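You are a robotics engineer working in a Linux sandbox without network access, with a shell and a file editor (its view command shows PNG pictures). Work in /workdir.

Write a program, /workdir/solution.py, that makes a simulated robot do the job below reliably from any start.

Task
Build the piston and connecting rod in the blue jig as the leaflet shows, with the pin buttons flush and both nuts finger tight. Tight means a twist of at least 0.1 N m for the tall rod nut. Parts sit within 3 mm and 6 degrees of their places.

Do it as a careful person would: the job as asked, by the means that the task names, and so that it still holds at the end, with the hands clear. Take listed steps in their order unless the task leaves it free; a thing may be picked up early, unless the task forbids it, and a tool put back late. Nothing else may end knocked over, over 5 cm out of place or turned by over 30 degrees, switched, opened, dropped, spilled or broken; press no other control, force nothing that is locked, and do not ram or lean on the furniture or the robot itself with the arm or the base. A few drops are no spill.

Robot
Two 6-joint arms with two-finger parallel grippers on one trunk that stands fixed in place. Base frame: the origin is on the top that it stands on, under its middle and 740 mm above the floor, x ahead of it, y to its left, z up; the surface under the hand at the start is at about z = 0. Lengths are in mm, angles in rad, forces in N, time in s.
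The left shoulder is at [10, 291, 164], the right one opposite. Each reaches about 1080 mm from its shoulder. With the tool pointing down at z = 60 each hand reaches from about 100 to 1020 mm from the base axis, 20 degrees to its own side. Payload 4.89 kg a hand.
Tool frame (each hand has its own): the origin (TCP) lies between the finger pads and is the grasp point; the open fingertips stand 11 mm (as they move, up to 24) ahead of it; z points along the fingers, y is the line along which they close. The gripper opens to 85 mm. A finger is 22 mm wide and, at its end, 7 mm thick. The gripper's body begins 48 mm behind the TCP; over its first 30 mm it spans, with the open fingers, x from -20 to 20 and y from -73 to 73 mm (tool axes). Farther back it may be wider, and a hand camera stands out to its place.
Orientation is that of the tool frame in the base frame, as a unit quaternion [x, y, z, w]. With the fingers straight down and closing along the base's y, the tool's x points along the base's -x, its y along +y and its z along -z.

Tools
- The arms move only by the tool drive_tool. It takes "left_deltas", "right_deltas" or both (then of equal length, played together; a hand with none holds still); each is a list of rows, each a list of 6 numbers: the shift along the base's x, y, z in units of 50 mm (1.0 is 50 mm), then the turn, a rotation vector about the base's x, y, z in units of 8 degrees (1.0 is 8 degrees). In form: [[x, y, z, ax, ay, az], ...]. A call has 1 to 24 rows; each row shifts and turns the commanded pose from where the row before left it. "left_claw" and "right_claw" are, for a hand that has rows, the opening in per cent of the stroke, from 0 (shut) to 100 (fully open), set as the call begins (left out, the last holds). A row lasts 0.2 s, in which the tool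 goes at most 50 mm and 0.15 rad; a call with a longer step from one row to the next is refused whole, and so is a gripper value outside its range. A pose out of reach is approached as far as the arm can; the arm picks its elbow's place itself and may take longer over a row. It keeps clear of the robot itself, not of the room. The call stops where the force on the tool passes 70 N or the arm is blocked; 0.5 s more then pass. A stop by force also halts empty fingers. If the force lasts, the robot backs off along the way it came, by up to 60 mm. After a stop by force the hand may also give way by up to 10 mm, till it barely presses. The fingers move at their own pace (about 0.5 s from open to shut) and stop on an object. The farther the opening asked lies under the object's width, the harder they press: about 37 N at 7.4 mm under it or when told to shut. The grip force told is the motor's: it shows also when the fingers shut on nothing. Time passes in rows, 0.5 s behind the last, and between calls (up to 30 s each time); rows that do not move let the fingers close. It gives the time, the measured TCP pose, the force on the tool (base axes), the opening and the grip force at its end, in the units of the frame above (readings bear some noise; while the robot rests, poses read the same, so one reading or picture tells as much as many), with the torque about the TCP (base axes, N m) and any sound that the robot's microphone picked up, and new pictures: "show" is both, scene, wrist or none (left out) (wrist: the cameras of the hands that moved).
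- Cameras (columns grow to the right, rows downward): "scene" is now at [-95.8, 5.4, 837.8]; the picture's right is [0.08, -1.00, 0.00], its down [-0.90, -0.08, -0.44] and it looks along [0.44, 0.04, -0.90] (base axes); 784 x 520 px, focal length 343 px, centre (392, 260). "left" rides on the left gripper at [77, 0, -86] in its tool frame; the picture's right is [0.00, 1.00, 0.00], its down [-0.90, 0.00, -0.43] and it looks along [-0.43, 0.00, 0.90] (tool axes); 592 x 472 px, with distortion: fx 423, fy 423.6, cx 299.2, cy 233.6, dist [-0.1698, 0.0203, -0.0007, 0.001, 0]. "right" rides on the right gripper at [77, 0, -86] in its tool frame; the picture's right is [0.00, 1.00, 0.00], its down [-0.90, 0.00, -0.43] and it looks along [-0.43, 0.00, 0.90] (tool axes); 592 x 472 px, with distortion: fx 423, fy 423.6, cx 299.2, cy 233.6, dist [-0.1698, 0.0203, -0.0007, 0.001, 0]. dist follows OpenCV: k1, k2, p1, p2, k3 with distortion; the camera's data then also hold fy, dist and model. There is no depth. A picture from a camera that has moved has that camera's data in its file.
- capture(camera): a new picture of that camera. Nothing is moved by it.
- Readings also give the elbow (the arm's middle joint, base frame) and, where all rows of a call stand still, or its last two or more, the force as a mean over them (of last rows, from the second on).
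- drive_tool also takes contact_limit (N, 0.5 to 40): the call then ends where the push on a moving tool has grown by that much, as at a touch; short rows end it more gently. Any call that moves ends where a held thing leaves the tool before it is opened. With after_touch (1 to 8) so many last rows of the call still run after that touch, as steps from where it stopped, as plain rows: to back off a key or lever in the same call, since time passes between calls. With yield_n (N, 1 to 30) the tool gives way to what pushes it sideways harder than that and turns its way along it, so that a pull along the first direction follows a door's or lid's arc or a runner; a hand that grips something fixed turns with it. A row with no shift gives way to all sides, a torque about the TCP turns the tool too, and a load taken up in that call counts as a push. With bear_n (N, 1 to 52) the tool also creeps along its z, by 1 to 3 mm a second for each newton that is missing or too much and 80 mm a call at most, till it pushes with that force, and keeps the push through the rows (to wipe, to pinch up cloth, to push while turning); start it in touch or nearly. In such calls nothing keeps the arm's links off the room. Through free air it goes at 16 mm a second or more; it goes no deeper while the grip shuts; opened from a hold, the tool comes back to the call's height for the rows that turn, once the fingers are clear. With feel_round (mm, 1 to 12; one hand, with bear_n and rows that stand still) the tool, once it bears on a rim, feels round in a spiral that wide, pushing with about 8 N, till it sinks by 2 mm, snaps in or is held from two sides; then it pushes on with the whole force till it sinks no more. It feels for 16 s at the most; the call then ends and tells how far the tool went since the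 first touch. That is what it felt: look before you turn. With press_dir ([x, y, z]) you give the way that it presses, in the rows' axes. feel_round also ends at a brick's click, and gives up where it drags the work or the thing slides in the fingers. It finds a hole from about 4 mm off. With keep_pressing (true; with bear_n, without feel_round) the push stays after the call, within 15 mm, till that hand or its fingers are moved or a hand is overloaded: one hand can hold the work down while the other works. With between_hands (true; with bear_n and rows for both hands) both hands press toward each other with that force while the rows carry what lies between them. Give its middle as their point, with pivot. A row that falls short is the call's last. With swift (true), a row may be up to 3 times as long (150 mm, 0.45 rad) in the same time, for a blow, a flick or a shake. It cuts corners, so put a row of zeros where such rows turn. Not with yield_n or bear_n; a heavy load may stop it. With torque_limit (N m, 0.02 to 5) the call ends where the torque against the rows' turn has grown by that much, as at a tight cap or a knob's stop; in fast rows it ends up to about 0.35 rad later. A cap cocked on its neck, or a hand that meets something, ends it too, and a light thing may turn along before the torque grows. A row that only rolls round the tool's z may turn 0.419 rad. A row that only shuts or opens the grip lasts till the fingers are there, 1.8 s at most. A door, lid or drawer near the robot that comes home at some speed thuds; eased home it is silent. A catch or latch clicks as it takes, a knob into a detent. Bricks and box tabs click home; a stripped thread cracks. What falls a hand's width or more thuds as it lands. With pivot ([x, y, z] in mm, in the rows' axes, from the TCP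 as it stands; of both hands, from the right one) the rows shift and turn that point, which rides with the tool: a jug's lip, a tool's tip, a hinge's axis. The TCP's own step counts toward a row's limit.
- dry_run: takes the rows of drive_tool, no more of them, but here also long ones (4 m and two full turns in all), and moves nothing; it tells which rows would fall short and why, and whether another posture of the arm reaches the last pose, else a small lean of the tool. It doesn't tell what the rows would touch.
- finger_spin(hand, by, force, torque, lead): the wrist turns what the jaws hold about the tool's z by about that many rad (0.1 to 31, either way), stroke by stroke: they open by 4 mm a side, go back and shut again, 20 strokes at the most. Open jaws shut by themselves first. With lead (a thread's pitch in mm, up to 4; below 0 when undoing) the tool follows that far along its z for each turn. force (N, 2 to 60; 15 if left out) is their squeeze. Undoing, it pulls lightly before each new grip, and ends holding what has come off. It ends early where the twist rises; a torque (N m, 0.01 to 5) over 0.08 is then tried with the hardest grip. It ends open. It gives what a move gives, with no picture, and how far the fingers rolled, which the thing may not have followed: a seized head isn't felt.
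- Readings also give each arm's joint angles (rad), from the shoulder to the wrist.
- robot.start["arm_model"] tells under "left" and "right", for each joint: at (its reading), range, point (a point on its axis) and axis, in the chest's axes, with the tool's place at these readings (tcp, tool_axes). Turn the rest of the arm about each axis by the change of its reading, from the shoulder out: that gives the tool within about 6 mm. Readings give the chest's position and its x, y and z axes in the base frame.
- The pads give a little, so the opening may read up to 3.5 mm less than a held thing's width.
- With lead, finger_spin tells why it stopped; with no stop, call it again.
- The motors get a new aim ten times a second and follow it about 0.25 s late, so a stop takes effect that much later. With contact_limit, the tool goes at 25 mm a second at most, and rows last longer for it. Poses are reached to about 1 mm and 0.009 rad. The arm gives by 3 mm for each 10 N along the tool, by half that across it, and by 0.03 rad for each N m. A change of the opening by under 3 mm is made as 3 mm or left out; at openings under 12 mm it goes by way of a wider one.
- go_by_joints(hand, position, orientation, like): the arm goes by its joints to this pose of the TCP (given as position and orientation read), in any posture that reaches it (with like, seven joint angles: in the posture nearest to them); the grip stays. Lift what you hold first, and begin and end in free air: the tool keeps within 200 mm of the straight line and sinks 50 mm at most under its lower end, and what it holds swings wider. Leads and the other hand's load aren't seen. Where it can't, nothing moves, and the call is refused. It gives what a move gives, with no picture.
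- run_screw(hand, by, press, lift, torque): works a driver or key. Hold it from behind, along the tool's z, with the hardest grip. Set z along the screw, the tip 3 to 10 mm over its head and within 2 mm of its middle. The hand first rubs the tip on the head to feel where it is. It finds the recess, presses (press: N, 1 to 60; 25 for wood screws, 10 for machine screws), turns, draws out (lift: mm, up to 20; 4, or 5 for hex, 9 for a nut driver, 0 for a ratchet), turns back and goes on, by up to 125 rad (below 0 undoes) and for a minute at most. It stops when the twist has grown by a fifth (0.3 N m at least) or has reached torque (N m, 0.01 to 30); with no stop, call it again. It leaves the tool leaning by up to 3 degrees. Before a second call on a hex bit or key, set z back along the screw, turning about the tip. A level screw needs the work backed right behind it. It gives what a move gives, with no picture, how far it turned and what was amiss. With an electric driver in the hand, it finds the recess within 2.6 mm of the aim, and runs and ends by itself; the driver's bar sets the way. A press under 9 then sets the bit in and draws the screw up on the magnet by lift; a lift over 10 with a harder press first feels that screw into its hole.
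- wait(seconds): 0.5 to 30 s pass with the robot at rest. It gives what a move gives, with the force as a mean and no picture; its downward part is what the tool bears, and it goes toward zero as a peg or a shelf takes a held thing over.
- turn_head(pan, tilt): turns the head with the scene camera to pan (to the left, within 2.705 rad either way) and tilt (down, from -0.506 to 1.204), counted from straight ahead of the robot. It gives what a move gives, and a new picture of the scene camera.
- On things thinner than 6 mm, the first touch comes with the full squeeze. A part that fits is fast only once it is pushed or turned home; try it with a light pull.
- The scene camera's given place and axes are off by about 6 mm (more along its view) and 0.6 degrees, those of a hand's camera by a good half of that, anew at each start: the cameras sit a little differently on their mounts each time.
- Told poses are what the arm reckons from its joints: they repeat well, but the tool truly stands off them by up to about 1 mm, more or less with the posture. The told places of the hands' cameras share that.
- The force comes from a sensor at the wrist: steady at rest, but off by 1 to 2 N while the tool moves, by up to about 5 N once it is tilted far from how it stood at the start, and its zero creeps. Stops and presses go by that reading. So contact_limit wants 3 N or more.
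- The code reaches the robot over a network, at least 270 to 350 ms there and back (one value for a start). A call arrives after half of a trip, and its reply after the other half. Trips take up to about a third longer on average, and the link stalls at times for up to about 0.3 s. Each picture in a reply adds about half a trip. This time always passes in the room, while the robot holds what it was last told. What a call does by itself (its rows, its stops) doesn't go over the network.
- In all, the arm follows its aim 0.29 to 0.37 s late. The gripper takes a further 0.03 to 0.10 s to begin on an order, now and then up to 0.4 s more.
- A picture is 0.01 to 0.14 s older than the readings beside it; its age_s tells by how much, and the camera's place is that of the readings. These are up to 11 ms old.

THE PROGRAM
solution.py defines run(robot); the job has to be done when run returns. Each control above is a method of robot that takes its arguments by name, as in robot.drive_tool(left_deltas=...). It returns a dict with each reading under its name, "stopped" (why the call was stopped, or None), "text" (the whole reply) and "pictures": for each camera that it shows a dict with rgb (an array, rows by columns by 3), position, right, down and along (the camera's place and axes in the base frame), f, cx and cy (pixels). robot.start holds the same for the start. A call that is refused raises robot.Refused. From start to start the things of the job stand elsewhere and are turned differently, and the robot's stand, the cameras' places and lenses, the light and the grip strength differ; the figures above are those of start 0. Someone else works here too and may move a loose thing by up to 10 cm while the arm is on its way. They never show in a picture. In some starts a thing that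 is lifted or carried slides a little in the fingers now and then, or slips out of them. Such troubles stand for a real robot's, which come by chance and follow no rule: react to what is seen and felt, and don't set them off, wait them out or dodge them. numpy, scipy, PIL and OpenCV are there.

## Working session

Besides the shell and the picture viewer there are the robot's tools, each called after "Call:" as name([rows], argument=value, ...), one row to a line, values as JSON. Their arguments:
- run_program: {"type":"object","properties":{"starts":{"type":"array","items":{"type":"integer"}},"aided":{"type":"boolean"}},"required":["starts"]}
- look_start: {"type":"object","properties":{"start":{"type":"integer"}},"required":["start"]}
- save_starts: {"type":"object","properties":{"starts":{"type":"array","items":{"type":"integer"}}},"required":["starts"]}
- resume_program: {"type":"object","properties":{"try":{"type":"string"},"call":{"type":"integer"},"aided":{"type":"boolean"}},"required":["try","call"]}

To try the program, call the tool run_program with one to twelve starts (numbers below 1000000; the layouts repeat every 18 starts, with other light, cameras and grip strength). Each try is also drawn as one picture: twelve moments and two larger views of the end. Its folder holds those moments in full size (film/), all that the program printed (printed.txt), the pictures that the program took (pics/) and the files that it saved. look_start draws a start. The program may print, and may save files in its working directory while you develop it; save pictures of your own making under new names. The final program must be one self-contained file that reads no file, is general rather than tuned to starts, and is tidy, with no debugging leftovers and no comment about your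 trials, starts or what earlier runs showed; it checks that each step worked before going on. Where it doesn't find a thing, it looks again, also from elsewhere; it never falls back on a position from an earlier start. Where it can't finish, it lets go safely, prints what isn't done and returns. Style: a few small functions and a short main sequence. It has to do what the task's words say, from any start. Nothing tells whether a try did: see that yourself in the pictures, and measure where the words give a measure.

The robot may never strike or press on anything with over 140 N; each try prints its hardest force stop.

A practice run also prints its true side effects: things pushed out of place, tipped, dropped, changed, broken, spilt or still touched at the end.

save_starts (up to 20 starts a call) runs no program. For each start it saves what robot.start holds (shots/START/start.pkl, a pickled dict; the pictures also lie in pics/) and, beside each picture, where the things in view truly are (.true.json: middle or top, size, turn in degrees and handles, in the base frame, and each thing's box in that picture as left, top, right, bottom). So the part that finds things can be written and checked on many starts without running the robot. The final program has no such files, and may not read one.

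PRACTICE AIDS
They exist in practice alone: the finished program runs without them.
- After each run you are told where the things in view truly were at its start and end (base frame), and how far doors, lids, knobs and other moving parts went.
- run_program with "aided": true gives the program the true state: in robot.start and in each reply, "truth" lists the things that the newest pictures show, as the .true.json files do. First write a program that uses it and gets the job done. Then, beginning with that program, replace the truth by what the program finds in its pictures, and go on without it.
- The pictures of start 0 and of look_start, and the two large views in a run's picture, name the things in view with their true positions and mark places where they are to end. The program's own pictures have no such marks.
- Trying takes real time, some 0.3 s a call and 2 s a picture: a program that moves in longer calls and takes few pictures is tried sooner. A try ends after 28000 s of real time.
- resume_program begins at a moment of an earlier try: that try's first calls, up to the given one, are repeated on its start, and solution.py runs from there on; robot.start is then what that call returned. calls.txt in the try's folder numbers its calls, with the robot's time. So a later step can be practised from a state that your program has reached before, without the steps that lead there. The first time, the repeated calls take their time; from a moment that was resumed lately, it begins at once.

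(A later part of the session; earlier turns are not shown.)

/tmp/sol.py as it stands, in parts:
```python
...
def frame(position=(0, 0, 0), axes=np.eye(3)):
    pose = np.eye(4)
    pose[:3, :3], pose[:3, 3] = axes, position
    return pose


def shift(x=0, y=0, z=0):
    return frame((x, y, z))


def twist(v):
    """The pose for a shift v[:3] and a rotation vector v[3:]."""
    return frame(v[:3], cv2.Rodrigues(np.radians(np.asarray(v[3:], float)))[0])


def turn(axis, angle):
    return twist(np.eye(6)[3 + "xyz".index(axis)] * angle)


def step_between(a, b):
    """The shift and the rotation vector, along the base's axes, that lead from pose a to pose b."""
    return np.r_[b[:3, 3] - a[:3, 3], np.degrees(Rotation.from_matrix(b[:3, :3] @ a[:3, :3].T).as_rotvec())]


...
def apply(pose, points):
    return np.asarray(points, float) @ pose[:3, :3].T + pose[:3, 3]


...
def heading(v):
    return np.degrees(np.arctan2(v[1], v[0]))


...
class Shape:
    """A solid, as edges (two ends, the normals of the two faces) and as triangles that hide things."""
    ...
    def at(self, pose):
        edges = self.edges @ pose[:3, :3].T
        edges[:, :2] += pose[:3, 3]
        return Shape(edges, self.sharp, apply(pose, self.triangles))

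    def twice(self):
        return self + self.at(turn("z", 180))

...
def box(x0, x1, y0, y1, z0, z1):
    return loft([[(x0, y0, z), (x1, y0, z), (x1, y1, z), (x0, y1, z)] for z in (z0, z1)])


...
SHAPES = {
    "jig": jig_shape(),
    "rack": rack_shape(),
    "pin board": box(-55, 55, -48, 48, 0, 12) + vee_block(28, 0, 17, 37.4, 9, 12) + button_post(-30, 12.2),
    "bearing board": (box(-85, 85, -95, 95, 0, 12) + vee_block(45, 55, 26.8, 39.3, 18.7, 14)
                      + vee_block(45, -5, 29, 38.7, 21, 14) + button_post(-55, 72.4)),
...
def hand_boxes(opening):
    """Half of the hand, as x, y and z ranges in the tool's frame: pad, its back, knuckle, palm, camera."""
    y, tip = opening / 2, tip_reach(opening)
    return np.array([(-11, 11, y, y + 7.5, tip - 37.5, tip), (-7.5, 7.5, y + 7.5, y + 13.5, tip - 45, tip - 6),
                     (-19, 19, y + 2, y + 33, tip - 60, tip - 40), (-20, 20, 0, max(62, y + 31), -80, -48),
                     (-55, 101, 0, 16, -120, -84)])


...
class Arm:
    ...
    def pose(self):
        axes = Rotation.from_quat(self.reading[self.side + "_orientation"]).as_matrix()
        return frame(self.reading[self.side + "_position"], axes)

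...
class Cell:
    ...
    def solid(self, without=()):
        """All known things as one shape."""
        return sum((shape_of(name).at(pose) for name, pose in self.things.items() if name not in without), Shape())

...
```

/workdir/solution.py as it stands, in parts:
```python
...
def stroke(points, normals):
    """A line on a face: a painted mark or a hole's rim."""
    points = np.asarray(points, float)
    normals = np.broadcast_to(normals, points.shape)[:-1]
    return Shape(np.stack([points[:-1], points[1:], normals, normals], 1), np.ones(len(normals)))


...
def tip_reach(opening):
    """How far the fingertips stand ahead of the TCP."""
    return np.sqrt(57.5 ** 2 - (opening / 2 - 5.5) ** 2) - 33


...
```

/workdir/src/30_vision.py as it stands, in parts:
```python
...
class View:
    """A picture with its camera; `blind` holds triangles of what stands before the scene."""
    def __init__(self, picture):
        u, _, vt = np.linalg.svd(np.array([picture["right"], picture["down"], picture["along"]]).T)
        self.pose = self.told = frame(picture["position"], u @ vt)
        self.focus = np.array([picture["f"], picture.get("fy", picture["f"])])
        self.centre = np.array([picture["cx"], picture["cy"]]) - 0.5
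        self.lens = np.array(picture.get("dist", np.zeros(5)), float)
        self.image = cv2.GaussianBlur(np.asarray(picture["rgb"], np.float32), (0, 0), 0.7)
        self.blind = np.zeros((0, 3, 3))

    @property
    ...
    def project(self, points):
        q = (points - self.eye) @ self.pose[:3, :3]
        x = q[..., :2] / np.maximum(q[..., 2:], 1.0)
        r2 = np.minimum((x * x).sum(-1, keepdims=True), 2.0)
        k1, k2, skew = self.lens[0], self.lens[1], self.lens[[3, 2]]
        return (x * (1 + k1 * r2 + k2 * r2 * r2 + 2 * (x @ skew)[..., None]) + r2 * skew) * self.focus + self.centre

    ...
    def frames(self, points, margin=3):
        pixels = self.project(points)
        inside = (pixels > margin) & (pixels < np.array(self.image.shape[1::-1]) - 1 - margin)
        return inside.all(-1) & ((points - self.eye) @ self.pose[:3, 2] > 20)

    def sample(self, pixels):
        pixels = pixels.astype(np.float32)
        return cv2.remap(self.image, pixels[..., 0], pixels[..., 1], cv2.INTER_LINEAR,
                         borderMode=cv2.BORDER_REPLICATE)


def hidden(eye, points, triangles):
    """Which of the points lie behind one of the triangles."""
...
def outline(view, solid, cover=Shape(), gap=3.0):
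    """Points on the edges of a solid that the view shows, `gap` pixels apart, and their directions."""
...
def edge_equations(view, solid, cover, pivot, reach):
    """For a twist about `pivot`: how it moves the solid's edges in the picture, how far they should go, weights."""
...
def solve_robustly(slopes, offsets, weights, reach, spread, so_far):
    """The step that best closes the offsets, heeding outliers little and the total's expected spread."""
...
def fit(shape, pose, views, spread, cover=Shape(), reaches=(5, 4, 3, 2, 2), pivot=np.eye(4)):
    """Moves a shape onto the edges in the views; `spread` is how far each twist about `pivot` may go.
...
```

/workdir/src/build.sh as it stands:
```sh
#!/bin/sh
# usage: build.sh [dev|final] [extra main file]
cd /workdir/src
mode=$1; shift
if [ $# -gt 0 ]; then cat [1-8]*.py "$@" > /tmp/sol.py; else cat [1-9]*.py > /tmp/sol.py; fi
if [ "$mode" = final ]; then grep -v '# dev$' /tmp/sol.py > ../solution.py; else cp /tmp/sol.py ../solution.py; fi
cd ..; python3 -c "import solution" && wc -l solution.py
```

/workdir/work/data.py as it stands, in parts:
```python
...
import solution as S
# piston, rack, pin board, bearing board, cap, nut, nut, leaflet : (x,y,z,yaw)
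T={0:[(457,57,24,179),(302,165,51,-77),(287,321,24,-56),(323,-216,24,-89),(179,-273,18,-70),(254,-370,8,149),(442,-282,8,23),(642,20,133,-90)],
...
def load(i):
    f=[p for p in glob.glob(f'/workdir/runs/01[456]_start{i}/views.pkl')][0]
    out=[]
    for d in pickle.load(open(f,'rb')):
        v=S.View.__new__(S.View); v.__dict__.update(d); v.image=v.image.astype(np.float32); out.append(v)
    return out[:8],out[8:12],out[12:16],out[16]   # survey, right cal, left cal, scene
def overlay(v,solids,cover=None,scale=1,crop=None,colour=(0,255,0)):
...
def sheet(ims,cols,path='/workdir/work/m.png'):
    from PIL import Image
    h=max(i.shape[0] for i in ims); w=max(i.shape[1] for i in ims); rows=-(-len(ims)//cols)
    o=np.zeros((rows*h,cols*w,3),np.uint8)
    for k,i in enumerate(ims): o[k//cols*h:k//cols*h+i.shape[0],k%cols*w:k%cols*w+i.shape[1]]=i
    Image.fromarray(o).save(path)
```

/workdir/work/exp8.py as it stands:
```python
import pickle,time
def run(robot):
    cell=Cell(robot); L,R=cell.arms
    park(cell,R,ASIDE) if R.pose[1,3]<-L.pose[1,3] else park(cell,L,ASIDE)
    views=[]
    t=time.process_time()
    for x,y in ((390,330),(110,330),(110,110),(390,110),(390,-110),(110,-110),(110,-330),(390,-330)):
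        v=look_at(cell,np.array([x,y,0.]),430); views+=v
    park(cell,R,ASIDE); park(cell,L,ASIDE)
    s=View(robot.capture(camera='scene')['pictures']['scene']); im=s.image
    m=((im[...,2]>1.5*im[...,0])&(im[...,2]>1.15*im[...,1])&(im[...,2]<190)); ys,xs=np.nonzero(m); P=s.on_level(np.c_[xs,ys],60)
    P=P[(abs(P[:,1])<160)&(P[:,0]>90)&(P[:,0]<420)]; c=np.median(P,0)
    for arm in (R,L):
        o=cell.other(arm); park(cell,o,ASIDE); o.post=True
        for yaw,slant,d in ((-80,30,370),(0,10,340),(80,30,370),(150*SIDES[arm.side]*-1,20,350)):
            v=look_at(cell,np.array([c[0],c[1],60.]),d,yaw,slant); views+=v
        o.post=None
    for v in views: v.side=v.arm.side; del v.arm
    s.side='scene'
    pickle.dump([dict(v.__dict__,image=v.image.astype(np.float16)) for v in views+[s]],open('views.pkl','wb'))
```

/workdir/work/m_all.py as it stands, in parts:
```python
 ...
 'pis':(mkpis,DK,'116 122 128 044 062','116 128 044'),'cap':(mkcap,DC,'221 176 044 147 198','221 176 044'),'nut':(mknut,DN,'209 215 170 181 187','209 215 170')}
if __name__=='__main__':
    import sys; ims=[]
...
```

View /workdir/work/m.png

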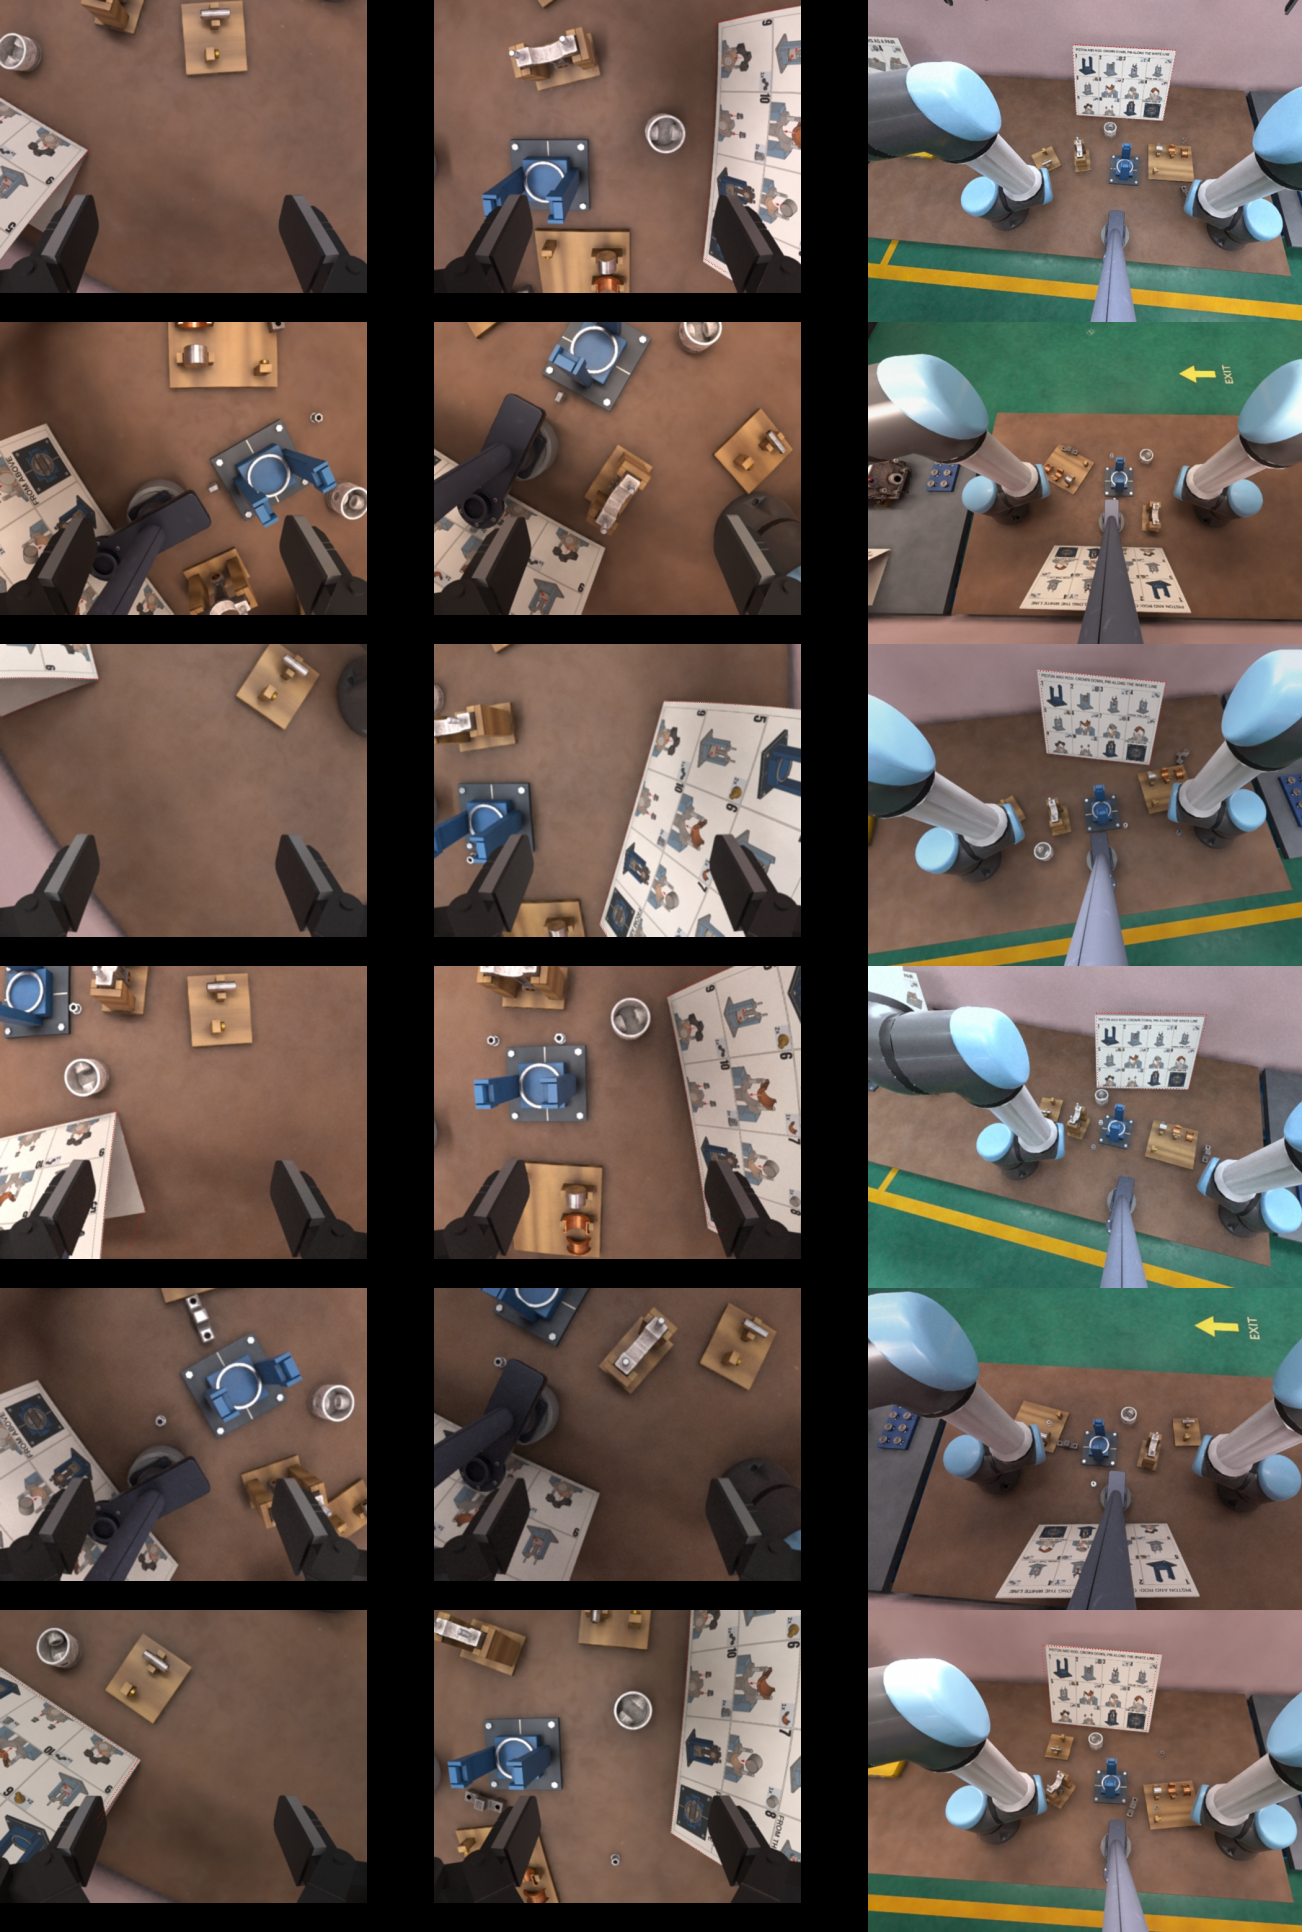

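```bash
cd /workdir; cat > src/35_search.py <<'E'


# ---------------------------------------------------------------- finding things

UPRIGHT, ON_END, OVERTURNED = np.eye(4), turn("x", 90), turn("x", 180)

# The ways in which a thing can rest, each with the turn about z after which it looks the same.
RESTS = {
    "jig": [(UPRIGHT, 180)], "rack": [(UPRIGHT, 180)], "leaflet": [(UPRIGHT, 360)],
    "pin board": [(UPRIGHT, 360)], "bearing board": [(UPRIGHT, 360)],
    "piston": [(UPRIGHT, 180), (OVERTURNED, 1), (ON_END, 360), (turn("y", 90), 360)],
    "rod": [(turn("x", 89), 360)],
    "pin": [(UPRIGHT, 180), (ON_END, 1)],
    "button": [(ON_END, 1), (turn("x", -14), 360)],
    "shell": [(UPRIGHT, 180), (OVERTURNED, 180), (ON_END, 360)],
    "gauge": [(UPRIGHT, 180), (ON_END, 1)],
    "cap": [(UPRIGHT, 180), (OVERTURNED, 180), (ON_END, 360)],
    "nut": [(UPRIGHT, 60), (OVERTURNED, 1), (turn("x", 98), 360)],
}
FLAT, LEANING = (5, 5, 1, 0.01, 0.01, 8), (5, 5, 4, 8, 8, 8)
BENCH = np.array([[-330.0, -560.0], [760.0, 560.0]])


def resting(shape, attitude):
    """The pose of a shape that lies in this attitude on z = 0, with its middle over the origin."""
    points = apply(attitude, shape.triangles.reshape(-1, 3))
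    return shift(*-(points.min(0) + points.max(0))[:2] / 2, -points[:, 2].min()) @ attitude


def edge_field(view):
    """A view's edges on a map of the table round the camera's foot: doubled direction times clarity; sight."""
    grid = np.mgrid[-450:451, -450:451, 0:1].transpose(2, 1, 3, 0)[:, :, 0] * view.eye[2] / 300 + view.eye * (1, 1, 0)
    picture = view.sample(view.project(grid))
    gx, gy = (cv2.Sobel(picture, cv2.CV_32F, *axis, scale=1 / 8) for axis in ((1, 0), (0, 1)))
    doubled = np.dstack([(gx * gx - gy * gy).sum(2), (2 * gx * gy).sum(2)])
    power = norm(doubled, axis=2, keepdims=True) + 1e-6
    coarse = grid[::10, ::10].reshape(-1, 3)
    seen = (view.frames(coarse) & ~hidden(view.eye, coarse, view.blind)).reshape(91, 91).astype(np.float32)
    seen = cv2.resize(seen, (901, 901))[..., None] > 0.95
    return np.dstack([doubled / power * np.clip((np.sqrt(power) - 2) / 7, 0, 1) * seen, seen]).astype(np.float16)


class Chart:
    """A grid over a part of the table, on which the edges of all views are laid at any level."""

    def __init__(self, views, corners, cell):
        self.origin, self.cell = corners[0], cell
        self.size = tuple(int(n) for n in (corners[1] - corners[0]) / cell)
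        self.fields, self.level = [], cache(self.edges_at)
        for view in views:
            view.field = edge_field(view) if view.field is None else view.field
            blur = max(240 * cell / view.eye[2] - 0.5, 0.3)
            field = cv2.GaussianBlur(view.field.astype(np.float32), (0, 0), blur)
            field[..., :2] /= np.maximum(norm(field[..., :2], axis=2, keepdims=True), 1 / np.hypot(1, blur))
            self.fields.append((view.eye, field))

    def edges_at(self, z):
        total = np.zeros(self.size[::-1] + (3,), np.float32)
        for eye, field in self.fields:
            scale = 300 / max(eye[2] - z, 1)
            to_field = np.c_[np.eye(2) * scale * self.cell, (self.origin - eye[:2]) * scale + 450]
            total += cv2.warpAffine(field, to_field, self.size, flags=cv2.INTER_LINEAR | cv2.WARP_INVERSE_MAP)
        return np.pad(total[..., :2] / (total[..., 2:] + 0.4), ((40, 40), (40, 40), (0, 0))).transpose(2, 0, 1).copy()

    def heights(self, solid):
        """How high the solid stands over each cell."""
        top = np.zeros(self.size[::-1], np.float32)
        for corners in solid.triangles[np.argsort(solid.triangles[..., 2].max(1))]:
            cells = np.round((corners[:, :2] - self.origin) / self.cell).astype(np.int32)
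            cv2.fillConvexPoly(top, cells, corners[:, 2].max())
        return top

    def match(self, points, directions):
        """How well edges at these points are borne out, with the origin over each cell."""
        score = np.zeros(self.size[::-1], np.float32)
        for point, angle in zip(points, 2 * np.arctan2(directions[:, 1], directions[:, 0])):
            x, y = np.round(point[:2] / self.cell).astype(int) + 40
            edges = self.level(round(point[2] / (2 * self.cell)) * 2 * self.cell)[:, y:y + self.size[1], x:x + self.size[0]]
            score += cv2.addWeighted(edges[0], -np.cos(angle), edges[1], -np.sin(angle), 0)
        return score / len(points)


def top_view(solid, cell):
    """Points on the level edges that a solid shows from above, and their directions."""
    above = View(dict(rgb=np.zeros((200, 200)), position=(0, 0, 3000), right=(1, 0, 0), down=(0, -1, 0),
                      along=(0, 0, -1), f=3000 / cell, cx=100, cy=100))
    points, directions = outline(above, solid, gap=1.2)
    level = np.flatnonzero(abs(directions[:, 2]) < 0.5)
    level = level[::1 + len(level) // 90]
    return points[level], directions[level]


def likely_poses(shape, rests, floors, views, ground, corners, count):
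    """The poses at which a resting shape fits the views' edges best, where the ground leaves room for it."""
    radius = norm(np.ptp(shape.triangles, axis=(0, 1))[:2]) / 2
    chart = Chart(views, corners, np.clip(radius / 15, 1.5, 8))
    top, found = chart.heights(ground), []
    for (attitude, period), floor in product(rests, floors):
        room = cv2.erode(abs(top - floor), np.ones((3, 3))) < 4
        if not room.any():
            continue
        rest = shift(z=floor) @ resting(shape, attitude)
        points, directions = top_view(shape.at(rest), chart.cell)
        turns = [turn("z", yaw) for yaw in np.arange(0, period, np.degrees(1.6 * chart.cell / radius))]
        best, which = np.zeros_like(top), np.zeros(top.shape, int)
        for index, turned in enumerate(turns):
            score = chart.match(apply(turned, points), apply(turned, directions))
            which[score > best], best = index, np.maximum(best, score)
        best *= room
        for _ in range(count):
            _, score, _, cell = cv2.minMaxLoc(best)
            found.append((score, shift(*chart.origin + chart.cell * np.array(cell)) @ turns[which[cell[::-1]]] @ rest))
            cv2.circle(best, cell, 6, 0, -1)
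    return [pose for score, pose in sorted(found, key=lambda entry: -entry[0])[:2 * count] if score > 0.08]


def level_pivot(shape, pose):
    """The frame in a shape's middle whose axes are the base's."""
    return frame(shape.triangles.mean((0, 1)), pose[:3, :3].T)


def fit_resting(shape, pose, views, cover, may_lean, reaches=(6, 4, 3, 2, 2)):
    """Fits a shape without tilting it, unless a lean fits clearly better."""
    flat = fit(shape, pose, views, FLAT, cover, reaches, level_pivot(shape, pose))
    if not may_lean:
        return flat
    leaning = fit(shape, flat[0], views, LEANING, cover, reaches, level_pivot(shape, flat[0]))
    return leaning if leaning[1] > flat[1] + 0.07 else flat


def calibrate(views, jig, cover):
    """How a hand's camera sits off its told place, from views of the jig all round. Gives it and the jig's pose."""
    total, spread = np.zeros(9), np.array([4, 4, 4, 0.4, 0.4, 0.4, 20, 20, 10])
    for reach in (10, 7, 5, 4, 3, 2, 2, 2):
        rows = []
        for view in views:
            view.pose = view.told @ twist(total[:6])
            slopes, offsets, weights = edge_equations(view, SHAPES["jig"].at(jig), cover, view.pose, reach)
            on_jig = edge_equations(view, SHAPES["jig"].at(jig), cover, jig, reach)[0][:, [0, 1, 5]]
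            rows.append((np.c_[-slopes, on_jig], offsets, weights))
        step = solve_robustly(*(np.concatenate(part) for part in zip(*rows)), reach, spread, total)
        total, jig = total + step, jig @ shift(*step[6:8]) @ turn("z", step[8])
    return twist(total[:6]), jig
E
python3 - <<'E'
import re
p='/workdir/src/30_vision.py'; s=open(p).read()
s=s.replace("        self.blind = np.zeros((0, 3, 3))\n","        self.blind, self.field = np.zeros((0, 3, 3)), None\n"); open(p,'w').write(s)
p='/workdir/work/data.py'; s=open(p).read()
s=s.replace("v.image=v.image.astype(np.float32);","v.image=v.image.astype(np.float32); v.field=None;"); open(p,'w').write(s)
E
src/build.sh dev /workdir/work/exp8.py; cat > work/t_cal.py <<'E'
from data import *
import time
np.set_printoptions(precision=2,suppress=True,linewidth=200)
J=S.SHAPES['jig']; out={}
for i in range(18):
    sv,r,l,sc=load(i); t=time.time()
    ps=S.likely_poses(J,S.RESTS['jig'],[0],[sv[2],sv[3]],S.Shape(),S.BENCH,3)
    c=[S.fit_resting(J,p,[sv[2],sv[3]],S.Shape(),False,(10,7,5,3,3)) for p in ps]; jig,q=max(c,key=lambda e:e[1]); t1=time.time()-t
    ml,jl=S.calibrate(l,jig,S.Shape()); mr,jr=S.calibrate(r,jig,S.Shape())
    ql=S.fit(J,jl,l,[.01]*6,reaches=(2,))[1]; qr=S.fit(J,jr,r,[.01]*6,reaches=(2,))[1]
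    print(i,np.array([e[1] for e in c]),jl[:2,3],round(S.heading(jl[:3,0]),1),'l-r',S.step_between(jl,jr)[[0,1,5]],'q',round(ql,2),round(qr,2),S.step_between(np.eye(4),ml),S.step_between(np.eye(4),mr),round(t1,1),round(time.time()-t,1))
    out[i]=(jl,ml,mr)
pickle.dump(out,open('cal.pkl','wb'))
E
cd work; python3 t_cal.py
```

```text
913 solution.py
0 [0.75 0.09 0.19] [271.84 -20.72] -180.0 l-r [-0.15  2.21 -0.22] q 0.73 0.74 [-2.19 -1.95  0.36 -0.22  0.25 -0.18] [-1.74  4.22 -9.29  0.01  0.14 -0.02] 1.2 3.0
1 [0.59 0.24 0.11] [176.12 -29.01] -179.8 l-r [ 2.87 -0.23 -0.46] q 0.76 0.75 [-1.26 -0.13  1.74  0.08  0.09  0.25] [-2.44 -1.8  -5.63  0.02 -0.1   0.16] 1.1 2.8
2 [0.75 0.14 0.2 ] [178.5   68.87] 0.3 l-r [-1.62  0.75 -0.4 ] q 0.75 0.73 [ 0.01  0.41 -0.09  0.37  0.17 -0.4 ] [-1.4   2.46 -1.75 -0.35 -0.24  0.02] 1.1 2.8
3 [0.57 0.18 0.17] [272.51 -71.25] 179.9 l-r [-0.14  1.17 -0.18] q 0.69 0.71 [-2.19  0.17  3.68 -0.53 -0.15 -0.09] [-0.66 -0.88  3.87 -0.04 -0.26 -0.13] 1.2 2.8
4 [0.6  0.17 0.19] [272.21 -69.  ] 179.8 l-r [ 0.37 -1.01 -0.  ] q 0.58 0.55 [ 0.29 -0.2   2.11  0.01 -0.03  0.15] [-1.06  1.17 -3.02 -0.76 -0.06 -0.04] 1.1 2.8
5 [0.78 0.13 0.22] [173.38 -20.45] 180.0 l-r [-1.86 -0.24 -0.18] q 0.77 0.75 [-0.97 -0.88 -0.43 -0.13  0.12  0.03] [-3.5   0.99 -4.39  0.15  0.32  0.08] 1.1 2.8
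6 [0.77 0.26 0.22] [272.21 -19.14] 179.7 l-r [ 0.34 -1.12 -0.06] q 0.78 0.79 [ 2.62 -0.81 -1.63  0.37 -0.43  0.17] [ 2.35  0.32  1.09  0.16 -0.14  0.14] 1.1 2.8
7 [0.54 0.14 0.14] [271.51 -19.36] -180.0 l-r [ 0.16  2.89 -0.1 ] q 0.81 0.35 [-1.6   4.97 -5.06 -0.41 -0.02 -0.16] [ 0.7   0.4  -1.12 -0.19  0.06 -0.09] 1.2 2.8
8 [0.72 0.1  0.23] [220.77  30.  ] 0.0 l-r [ 1.06  1.31 -0.09] q 0.71 0.61 [-1.79 -2.99 -2.12  0.06 -0.2   0.  ] [-0.14  2.35  3.35  0.73  0.01  0.03] 1.2 2.8
9 [0.72 0.15 0.17] [222.77 -20.62] -179.7 l-r [-1.5   0.33 -0.36] q 0.77 0.66 [ 0.03 -0.23 -0.56 -0.35  0.05 -0.3 ] [ 4.15  2.73  1.15  0.23 -0.06  0.24] 1.2 2.8
10 [0.58 0.09 0.16] [272.36 -19.24] 0.4 l-r [-0.31 -1.83 -0.36] q 0.7 0.72 [-3.62 -3.15 -2.17 -0.32  0.05 -0.19] [ 1.2  -1.47  2.68 -0.03  0.04  0.06] 1.1 2.7
11 [0.71 0.19 0.13] [222.09 -69.43] -180.0 l-r [ 1.05  0.14 -0.03] q 0.68 0.74 [ 0.06  4.46 -0.96  0.12  0.21 -0.16] [-0.89  6.02 -8.01  0.    0.1   0.39] 1.1 2.7
12 [0.63 0.11 0.22] [222.73 -68.76] -179.8 l-r [ 0.04 -2.44 -0.5 ] q 0.78 0.75 [-0.85  1.   -0.97 -0.1   0.07  0.21] [ 1.18  0.17 -4.47  0.41 -0.15  0.1 ] 1.0 2.6
13 [0.75 0.1  0.17] [271.88  80.93] -0.1 l-r [ 0.57 -1.98 -0.04] q 0.8 0.81 [ 2.13 -3.34 -0.45  0.35 -0.22 -0.07] [ 0.03  1.53 -1.23 -0.09  0.14 -0.11] 1.1 2.5
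14 [0.55 0.13 0.1 ] [271.26  29.57] -179.9 l-r [1.47 0.99 0.05] q 0.62 0.66 [-0.05  1.05  2.22 -0.21 -0.12 -0.16] [ -3.08  -0.43 -10.97   0.07  -0.05   0.08] 0.8 2.0
15 [0.44 0.19 0.15] [274.55 -21.94] 179.8 l-r [-3.02  2.14  0.3 ] q 0.72 0.77 [-0.04  1.94 -0.45  0.02 -0.21 -0.32] [-0.5   0.48 -1.29 -0.07  0.34  0.02] 0.8 2.0
16 [0.54 0.15 0.12] [270.39 -19.78] 179.9 l-r [0.52 1.01 0.45] q 0.62 0.5 [ 4.06  1.97 -1.1  -0.18 -0.04  0.05] [-1.54  0.7   1.49  0.05 -0.32 -0.16] 0.8 2.0
17 [0.63 0.09 0.17] [273.12 -20.22] 179.9 l-r [-0.83 -0.95  0.06] q 0.74 0.79 [-0.   -1.01 -1.71  0.02  0.28 -0.42] [-0.67 -1.25  0.97 -0.05  0.19 -0.2 ] 0.8 2.0
```

```bash
cd /workdir/work; python3 - <<'E'
from data import *
cal=pickle.load(open('cal.pkl','rb'))
ims=[]
for i,k in ((0,1),(6,2),(13,1),(7,1)):
    sv,r,l,sc=load(i); v=(None,r,l)[k][0]; v.pose=v.told@cal[i][3-k]; v.blind=np.zeros((0,3,3))
    v.image=255*(np.clip(v.image,0,255)/255)**0.55
    pads=S.box(*S.hand_boxes(v.opening)[0]).twice().at(v.tool); print(v.opening)
    im=overlay(v,[pads],scale=3,colour=(255,0,0))
    ims+= [im[850:,:620],im[850:,-620:]]
sheet(ims,4)
E
```

```text
85.1
85.2
85.2
85.2
```

View /workdir/work/m.png

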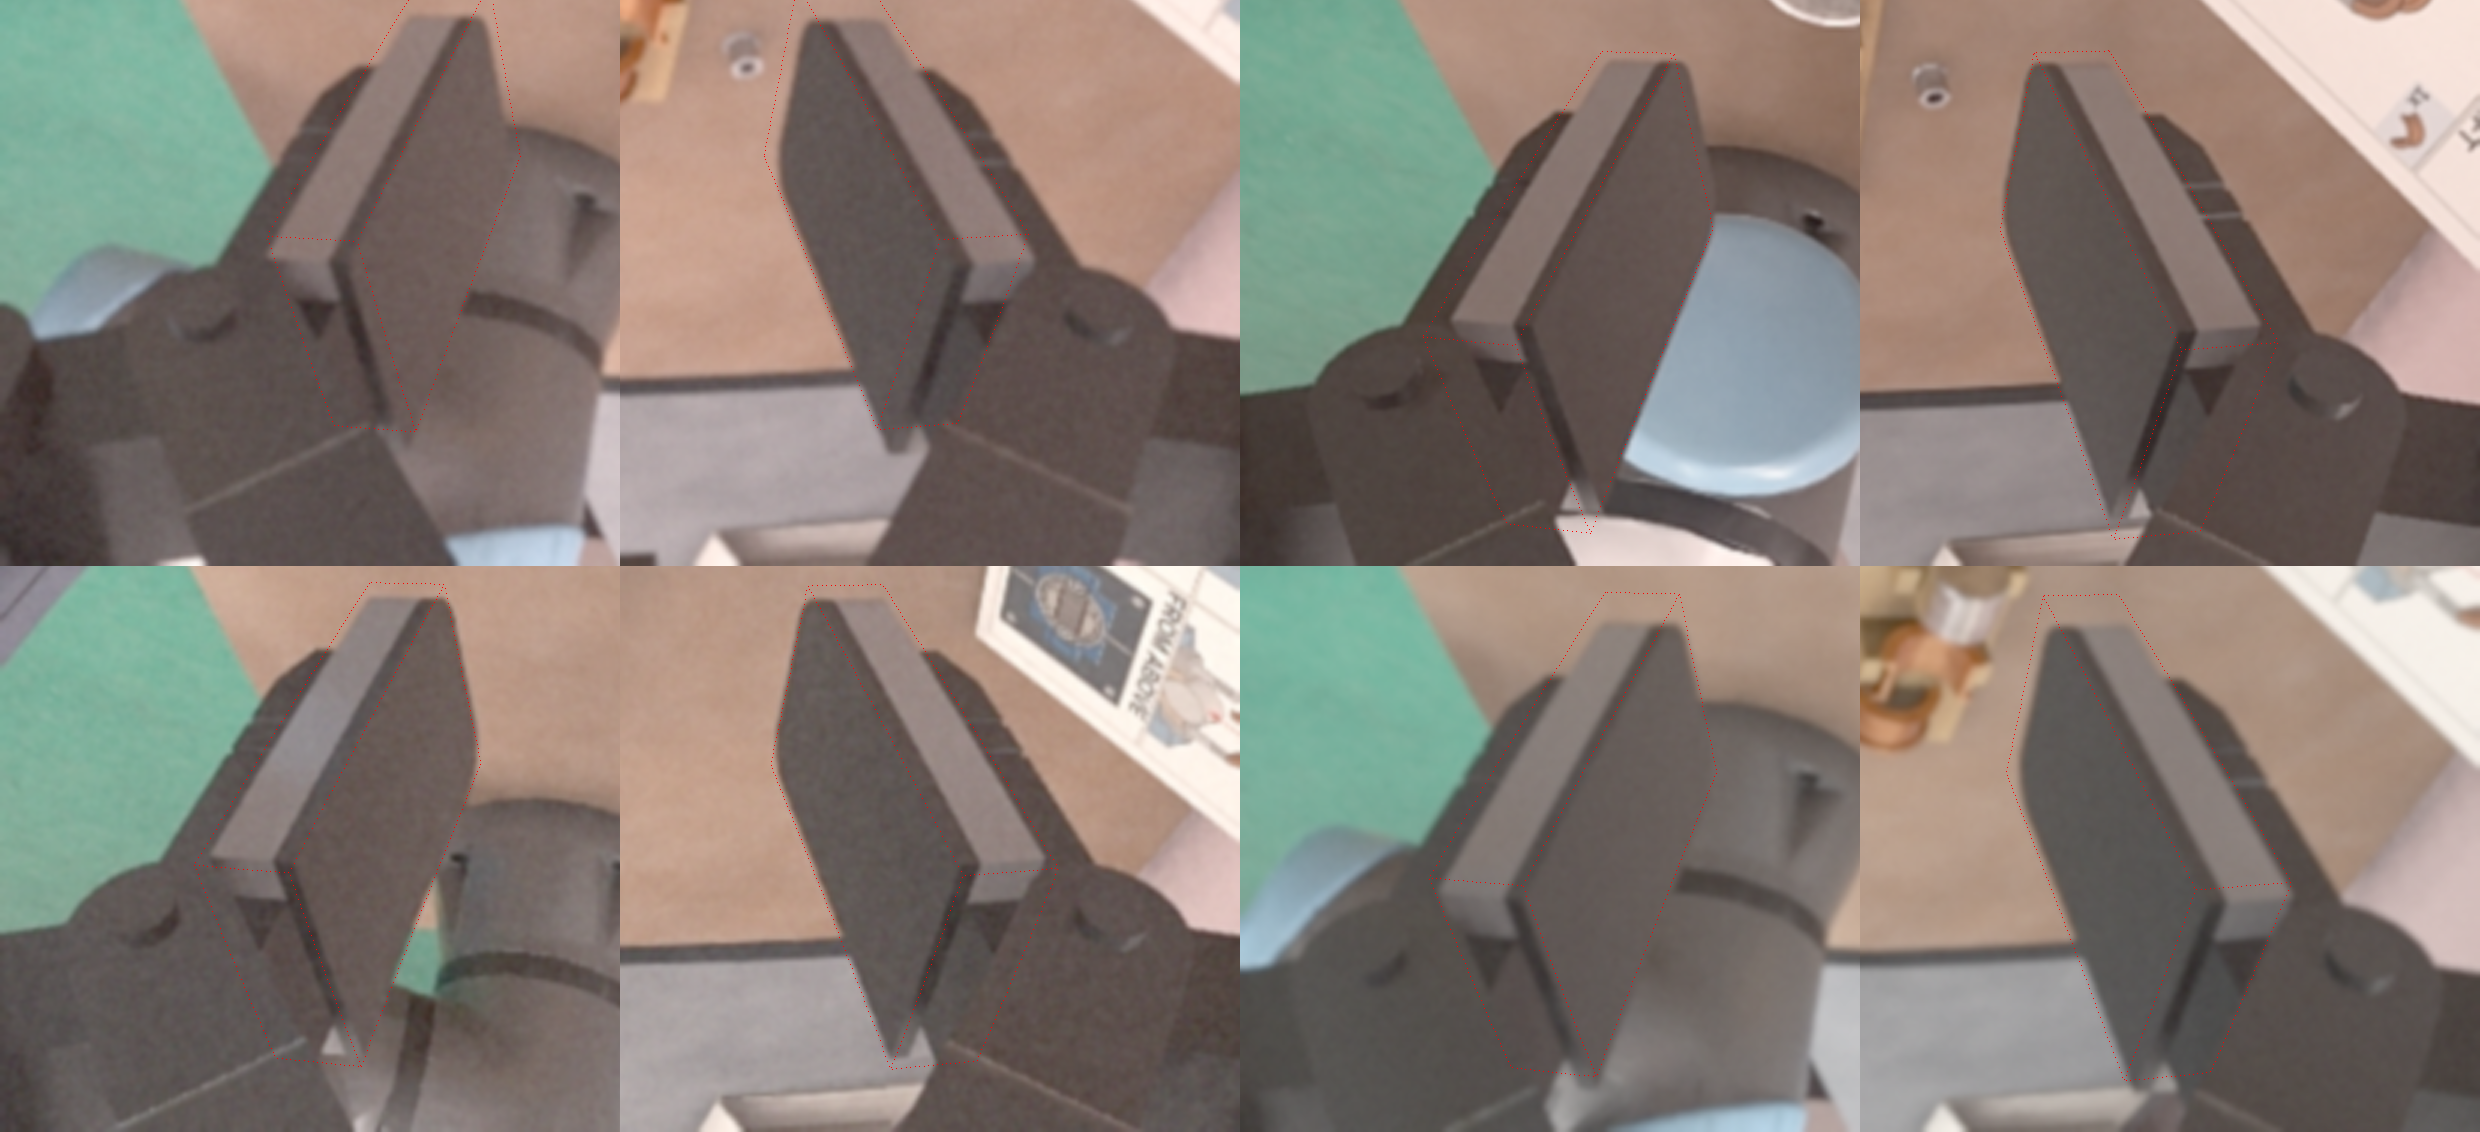

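```bash
cd /workdir/work; cat > t_cal2.py <<'E'
from data import *
from solution import *
import time
np.set_printoptions(precision=2,suppress=True,linewidth=200)
J=SHAPES['jig']; cal=pickle.load(open('cal.pkl','rb'))
P=dict(A=7.2,B=1.4,C=-1.0,D=0.0,E=0.0,F=-37.0)
def strokes(opening,P):
    y,t=opening/2,tip_reach(opening); X,Y=(1,0,0),(0,-1,0)
    d=dict(A=stroke([(11,y+P['A'],t-34),(11,y+P['A'],t-4)],X),B=stroke([(11,y+P['B'],t-35),(11,y+P['B'],t-4)],X),
      C=stroke([(11,y+1.5,t+P['C']),(11,y+6.5,t+P['C'])],X),D=stroke([(-11,y+P['D'],t-34),(-11,y+P['D'],t-4)],Y),
      E=stroke([(-8,y,t+P['E']),(8,y,t+P['E'])],Y),F=stroke([(11,y+2,t+P['F']),(11,y+6.5,t+P['F'])],X))
    return {k:s+s.at(np.diag([1.,-1,1,1])) for k,s in d.items()}
AX=dict(A=1,B=1,C=2,D=1,E=2,F=2)
import copy
def cal2(views,jig,P,nuis=0.6,pads=True):
    n=len(views); total=np.zeros(9+3*n); spread=np.r_[4,4,4,.4,.4,.4,20,20,10,[nuis]*(3*n)]
    for it,reach in enumerate((10,6,4,10,7,5,3,2,2)):
        rows=[]
        for k,view in enumerate(views):
            view.pose=view.told@twist(total[:6])
            s,o,w=edge_equations(view,J.at(shift(*total[9+3*k:12+3*k])@jig),Shape(),view.pose,reach)
            g=edge_equations(view,J.at(shift(*total[9+3*k:12+3*k])@jig),Shape(),shift(*jig[:3,3]),reach)[0]
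            rows.append((np.c_[-s,g[:,[0,1,5]],np.kron(np.eye(n)[k],g[:,:3])],o,w))
            if pads and it>=3:
                u=copy.copy(view); u.blind=np.zeros((0,3,3))
                s,o,w=edge_equations(u,sum(strokes(view.opening,P).values(),Shape()).at(view.tool),Shape(),view.pose,reach)
                rows.append((np.c_[-s,np.zeros((len(o),3+3*n))],o,w))
        step=solve_robustly(*(np.concatenate(p) for p in zip(*rows)),reach,spread,total)
        total,jig=total+step,shift(*step[6:8])@jig@turn('z',step[8])
    return total,jig
def resid(views,P,reach=4):
    out={}
    for k in P:
        num=[]
        for v in views:
            u=copy.copy(v); u.blind=np.zeros((0,3,3))
            s,o,w=edge_equations(u,strokes(v.opening,P)[k].at(v.tool),Shape(),v.tool,reach)
            pts,_=outline(u,strokes(v.opening,P)[k].at(v.tool)); sg=np.sign(apply(inv(v.tool),pts)[:,1]) if AX[k]==1 else 1
            num+=list((o/(s[:,AX[k]]*sg))[w>0.3])
        out[k]=np.median(num) if num else np.nan
    return out
if __name__=='__main__':
    D={i:load(i)[1:3] for i in range(18)}
    for rnd in range(3):
        R=[];M=[];LR=[];N=[]
        for i in range(18):
            js=[]
            for vs in D[i]:
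                t,j=cal2(vs,cal[i][0],P); R.append(list(resid(vs,P).values())); M.append(t[:6]); js.append(j); N.append(t[9:].reshape(-1,3))
            LR.append(step_between(*js)[[0,1,5]])
        R=np.array(R); print('res',np.nanmedian(R,0),np.nanstd(R,0),'mount',np.mean(M,0),np.std(M,0),'LR',np.mean(LR,0),np.std(LR,0),'nuis',np.std(np.concatenate(N),0))
        for k,d in zip(P,np.nanmedian(R,0)): P[k]=round(P[k]+d,2)
        print(P)
    print(np.c_[M,R]); print(np.array(LR))
E
time python3 t_cal2.py
```

```text
res [-0.71  0.01 -0.17 -0.03 -0.08 -0.02] [0.15 0.2  0.9  0.04 0.99 0.47] mount [-0.55  0.49 -1.02 -0.03  0.01  0.  ] [1.81 2.18 3.64 0.47 0.16 0.16] LR [-0.08  0.04  0.01] [1.48 1.38 0.17] nuis [0.32 0.37 0.34]
{'A': np.float64(6.49), 'B': np.float64(1.41), 'C': np.float64(-1.17), 'D': np.float64(-0.03), 'E': np.float64(-0.08), 'F': np.float64(-37.02)}
res [-0.    0.01 -0.13  0.01 -0.06  0.03] [0.02 0.1  0.9  0.03 1.05 0.49] mount [-0.56  0.53 -1.01 -0.02  0.01 -0.01] [1.85 2.1  3.59 0.44 0.16 0.17] LR [-0.08  0.04  0.01] [1.48 1.37 0.16] nuis [0.32 0.38 0.34]
{'A': np.float64(6.49), 'B': np.float64(1.42), 'C': np.float64(-1.3), 'D': np.float64(-0.02), 'E': np.float64(-0.14), 'F': np.float64(-36.99)}
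res [-0.    0.   -0.14  0.   -0.1   0.03] [0.02 0.12 0.83 0.04 1.05 0.5 ] mount [-0.56  0.52 -1.   -0.02  0.01 -0.01] [1.85 2.11 3.58 0.44 0.16 0.17] LR [-0.09  0.04  0.01] [1.48 1.37 0.15] nuis [0.31 0.38 0.34]
{'A': np.float64(6.49), 'B': np.float64(1.42), 'C': np.float64(-1.44), 'D': np.float64(-0.02), 'E': np.float64(-0.24), 'F': np.float64(-36.96)}
[[ -1.97   4.59  -9.25   0.09   0.19  -0.07   0.02  -0.02  -0.55   0.02  -2.43   0.39]
 [ -1.93  -0.24   0.58   0.08   0.16  -0.07  -0.03   0.02  -0.12  -0.     0.93   0.25]
 [ -2.74  -0.56  -5.43   0.24  -0.02   0.05   0.01  -0.01   0.21   0.01  -3.09   0.28]
 [ -1.21   0.61   2.09   0.17   0.05   0.4   -0.03   0.02   0.12   0.01  -0.36   0.42]
 [ -1.61   2.52  -1.62  -0.34  -0.21  -0.     0.01   0.    -1.84   0.01   0.67  -0.02]
 [  0.95   0.09   0.72   0.38  -0.02  -0.12  -0.01  -0.01  -0.65   0.03  -0.06  -0.68]
 [ -1.11   0.83   3.98   0.29  -0.11  -0.3    0.     0.02  -0.83  -0.04  -0.78  -0.11]
 [ -2.78   1.9    3.74  -0.22   0.    -0.18  -0.     0.     0.23  -0.01   0.32   0.27]
 [  0.65  -4.48  -3.31  -1.61  -0.33   0.06  -0.01  -0.68  -0.93  -0.15  -1.01   0.61]
 [  0.09   0.1    2.83  -0.06   0.04  -0.    -0.03   0.02   0.16  -0.    -0.11   0.26]
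 [ -4.02   0.32  -3.51   0.12   0.42  -0.06   0.04  -0.04  -0.71   0.01  -0.06  -0.77]
 [ -1.28  -0.95   0.82  -0.06   0.16   0.06   0.01  -0.01  -0.54   0.    -0.1   -0.73]
 [  1.69   1.41  -0.88   0.16   0.03  -0.24   0.     0.01  -1.64  -0.02   0.88   0.04]
 [  1.57  -0.3   -2.66   0.3   -0.19  -0.04  -0.02   0.04  -1.57  -0.03   0.76   0.03]
 [  0.01  -0.    -0.06  -0.18   0.18  -0.12   0.04  -0.03   0.27   0.01  -0.12  -0.84]
 [ -1.75  -3.68  -7.02  -1.62  -0.    -0.17  -0.08    nan   0.2    0.1   -1.37   0.31]
 [ -0.51   0.37   4.51   0.44   0.06   0.04   0.04  -0.06  -0.16   0.03    nan   0.37]
 [ -1.91  -2.02  -1.16   0.11  -0.2    0.1   -0.     0.02   1.45  -0.01   3.36   0.52]
 [  3.68   2.58   1.54   0.19   0.04   0.16   0.02  -0.03  -0.24   0.03  -0.92   0.43]
 [  0.97   0.43  -0.3   -0.21  -0.17  -0.12  -0.02   0.03   0.01  -0.    -0.06   0.13]
 [  1.46   0.2    1.09   0.02  -0.01   0.03  -0.01   0.04  -1.61  -0.05   0.87   0.03]
 [ -2.93  -2.19  -2.57  -0.25  -0.14   0.18   0.01  -0.01  -1.63   0.01   0.7    0.01]
 [ -1.42   6.14  -7.67  -0.01   0.2    0.32  -0.02   0.03   0.22  -0.03  -1.     0.28]
 [ -0.06   4.97  -0.62   0.15   0.19  -0.05  -0.02   0.02   0.33   0.01   0.46   0.3 ]
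 [  0.27  -0.1   -2.62   0.5    0.02   0.     0.03  -0.03   0.43   0.02  -0.2   -0.85]
 [ -0.68   1.19  -0.23  -0.02   0.02   0.31   0.    -0.02   0.29   0.03  -0.67  -1.12]
 [  0.05   2.06  -1.09  -0.03   0.13  -0.08  -0.     0.04  -1.78  -0.05   0.76  -0.02]
 [  1.63  -1.91   0.23   0.52  -0.14  -0.09   0.     0.02  -1.69  -0.01   0.68  -0.02]
 [ -2.75   1.46 -11.92   0.38  -0.13   0.25   0.01  -0.01  -0.96   0.01  -0.02  -0.06]
 [ -0.25   1.26   2.32  -0.28  -0.11  -0.12  -0.01  -0.     0.48   0.03   0.2    0.57]
 [ -0.07   0.51  -1.15  -0.06   0.23   0.18   0.01   0.01   0.58  -0.03  -0.    -0.72]
 [ -0.31   1.67   0.91   0.05  -0.23  -0.05   0.01  -0.    -0.43   0.    -0.1   -0.74]
 [ -4.97   0.25   0.55   0.08  -0.06   0.13   0.01  -0.     0.03  -0.02  -0.59   0.04]
 [  3.33   1.8   -1.09  -0.29   0.12  -0.14  -0.02   0.02   0.91  -0.01  -0.27  -0.17]
 [ -0.7   -1.25   2.18   0.02   0.18  -0.19  -0.01   0.03  -0.39  -0.04  -0.11  -0.83]
 [  0.37  -1.02   0.19   0.11   0.17  -0.33  -0.01   0.     0.5    0.    -0.4   -1.  ]]
[[ 0.21 -2.25  0.  ]
 [-2.82  0.35  0.13]
 [ 1.6  -0.67  0.03]
 [ 0.19 -1.3   0.  ]
 [-0.42  0.72  0.32]
 [ 1.8   0.39  0.03]
 [-0.39  0.97 -0.07]
 [-0.1   1.6   0.09]
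 [-1.61 -1.42  0.03]
 [ 1.52 -0.23 -0.01]
 [ 0.46  1.62 -0.09]
 [-1.    0.11 -0.22]
 [-0.06  2.48  0.21]
 [-0.6   1.91  0.09]
 [-1.5  -1.18  0.07]
 [ 3.04 -2.26 -0.35]
 [-2.65 -0.89  0.11]
 [ 0.78  0.86 -0.19]]
real	1m48.375s
user	3m31.359s
sys	0m1.317s
```

```bash
cd /workdir/work; python3 - <<'E'
from t_cal2 import *
P={'A':6.49,'B':1.42,'C':-1.2,'D':0,'E':-0.1,'F':-37}
ims=[]
for i,k in ((0,1),(1,1),(2,1),(6,1),(8,2),(12,2),(9,2),(4,1)):
    sv,r,l,sc=load(i); vs=(None,r,l)[k]; cal2(vs,cal[i][0],P); v=vs[1]; v.blind=np.zeros((0,3,3))
    v.image=255*(np.clip(v.image,0,255)/255)**0.55
    im=overlay(v,[sum(strokes(v.opening,P).values(),Shape()).at(v.tool)],scale=3,colour=(255,0,0))
    ims+= [im[850:,200:620]]
sheet(ims,4)
E
```

```text
(no output)
```

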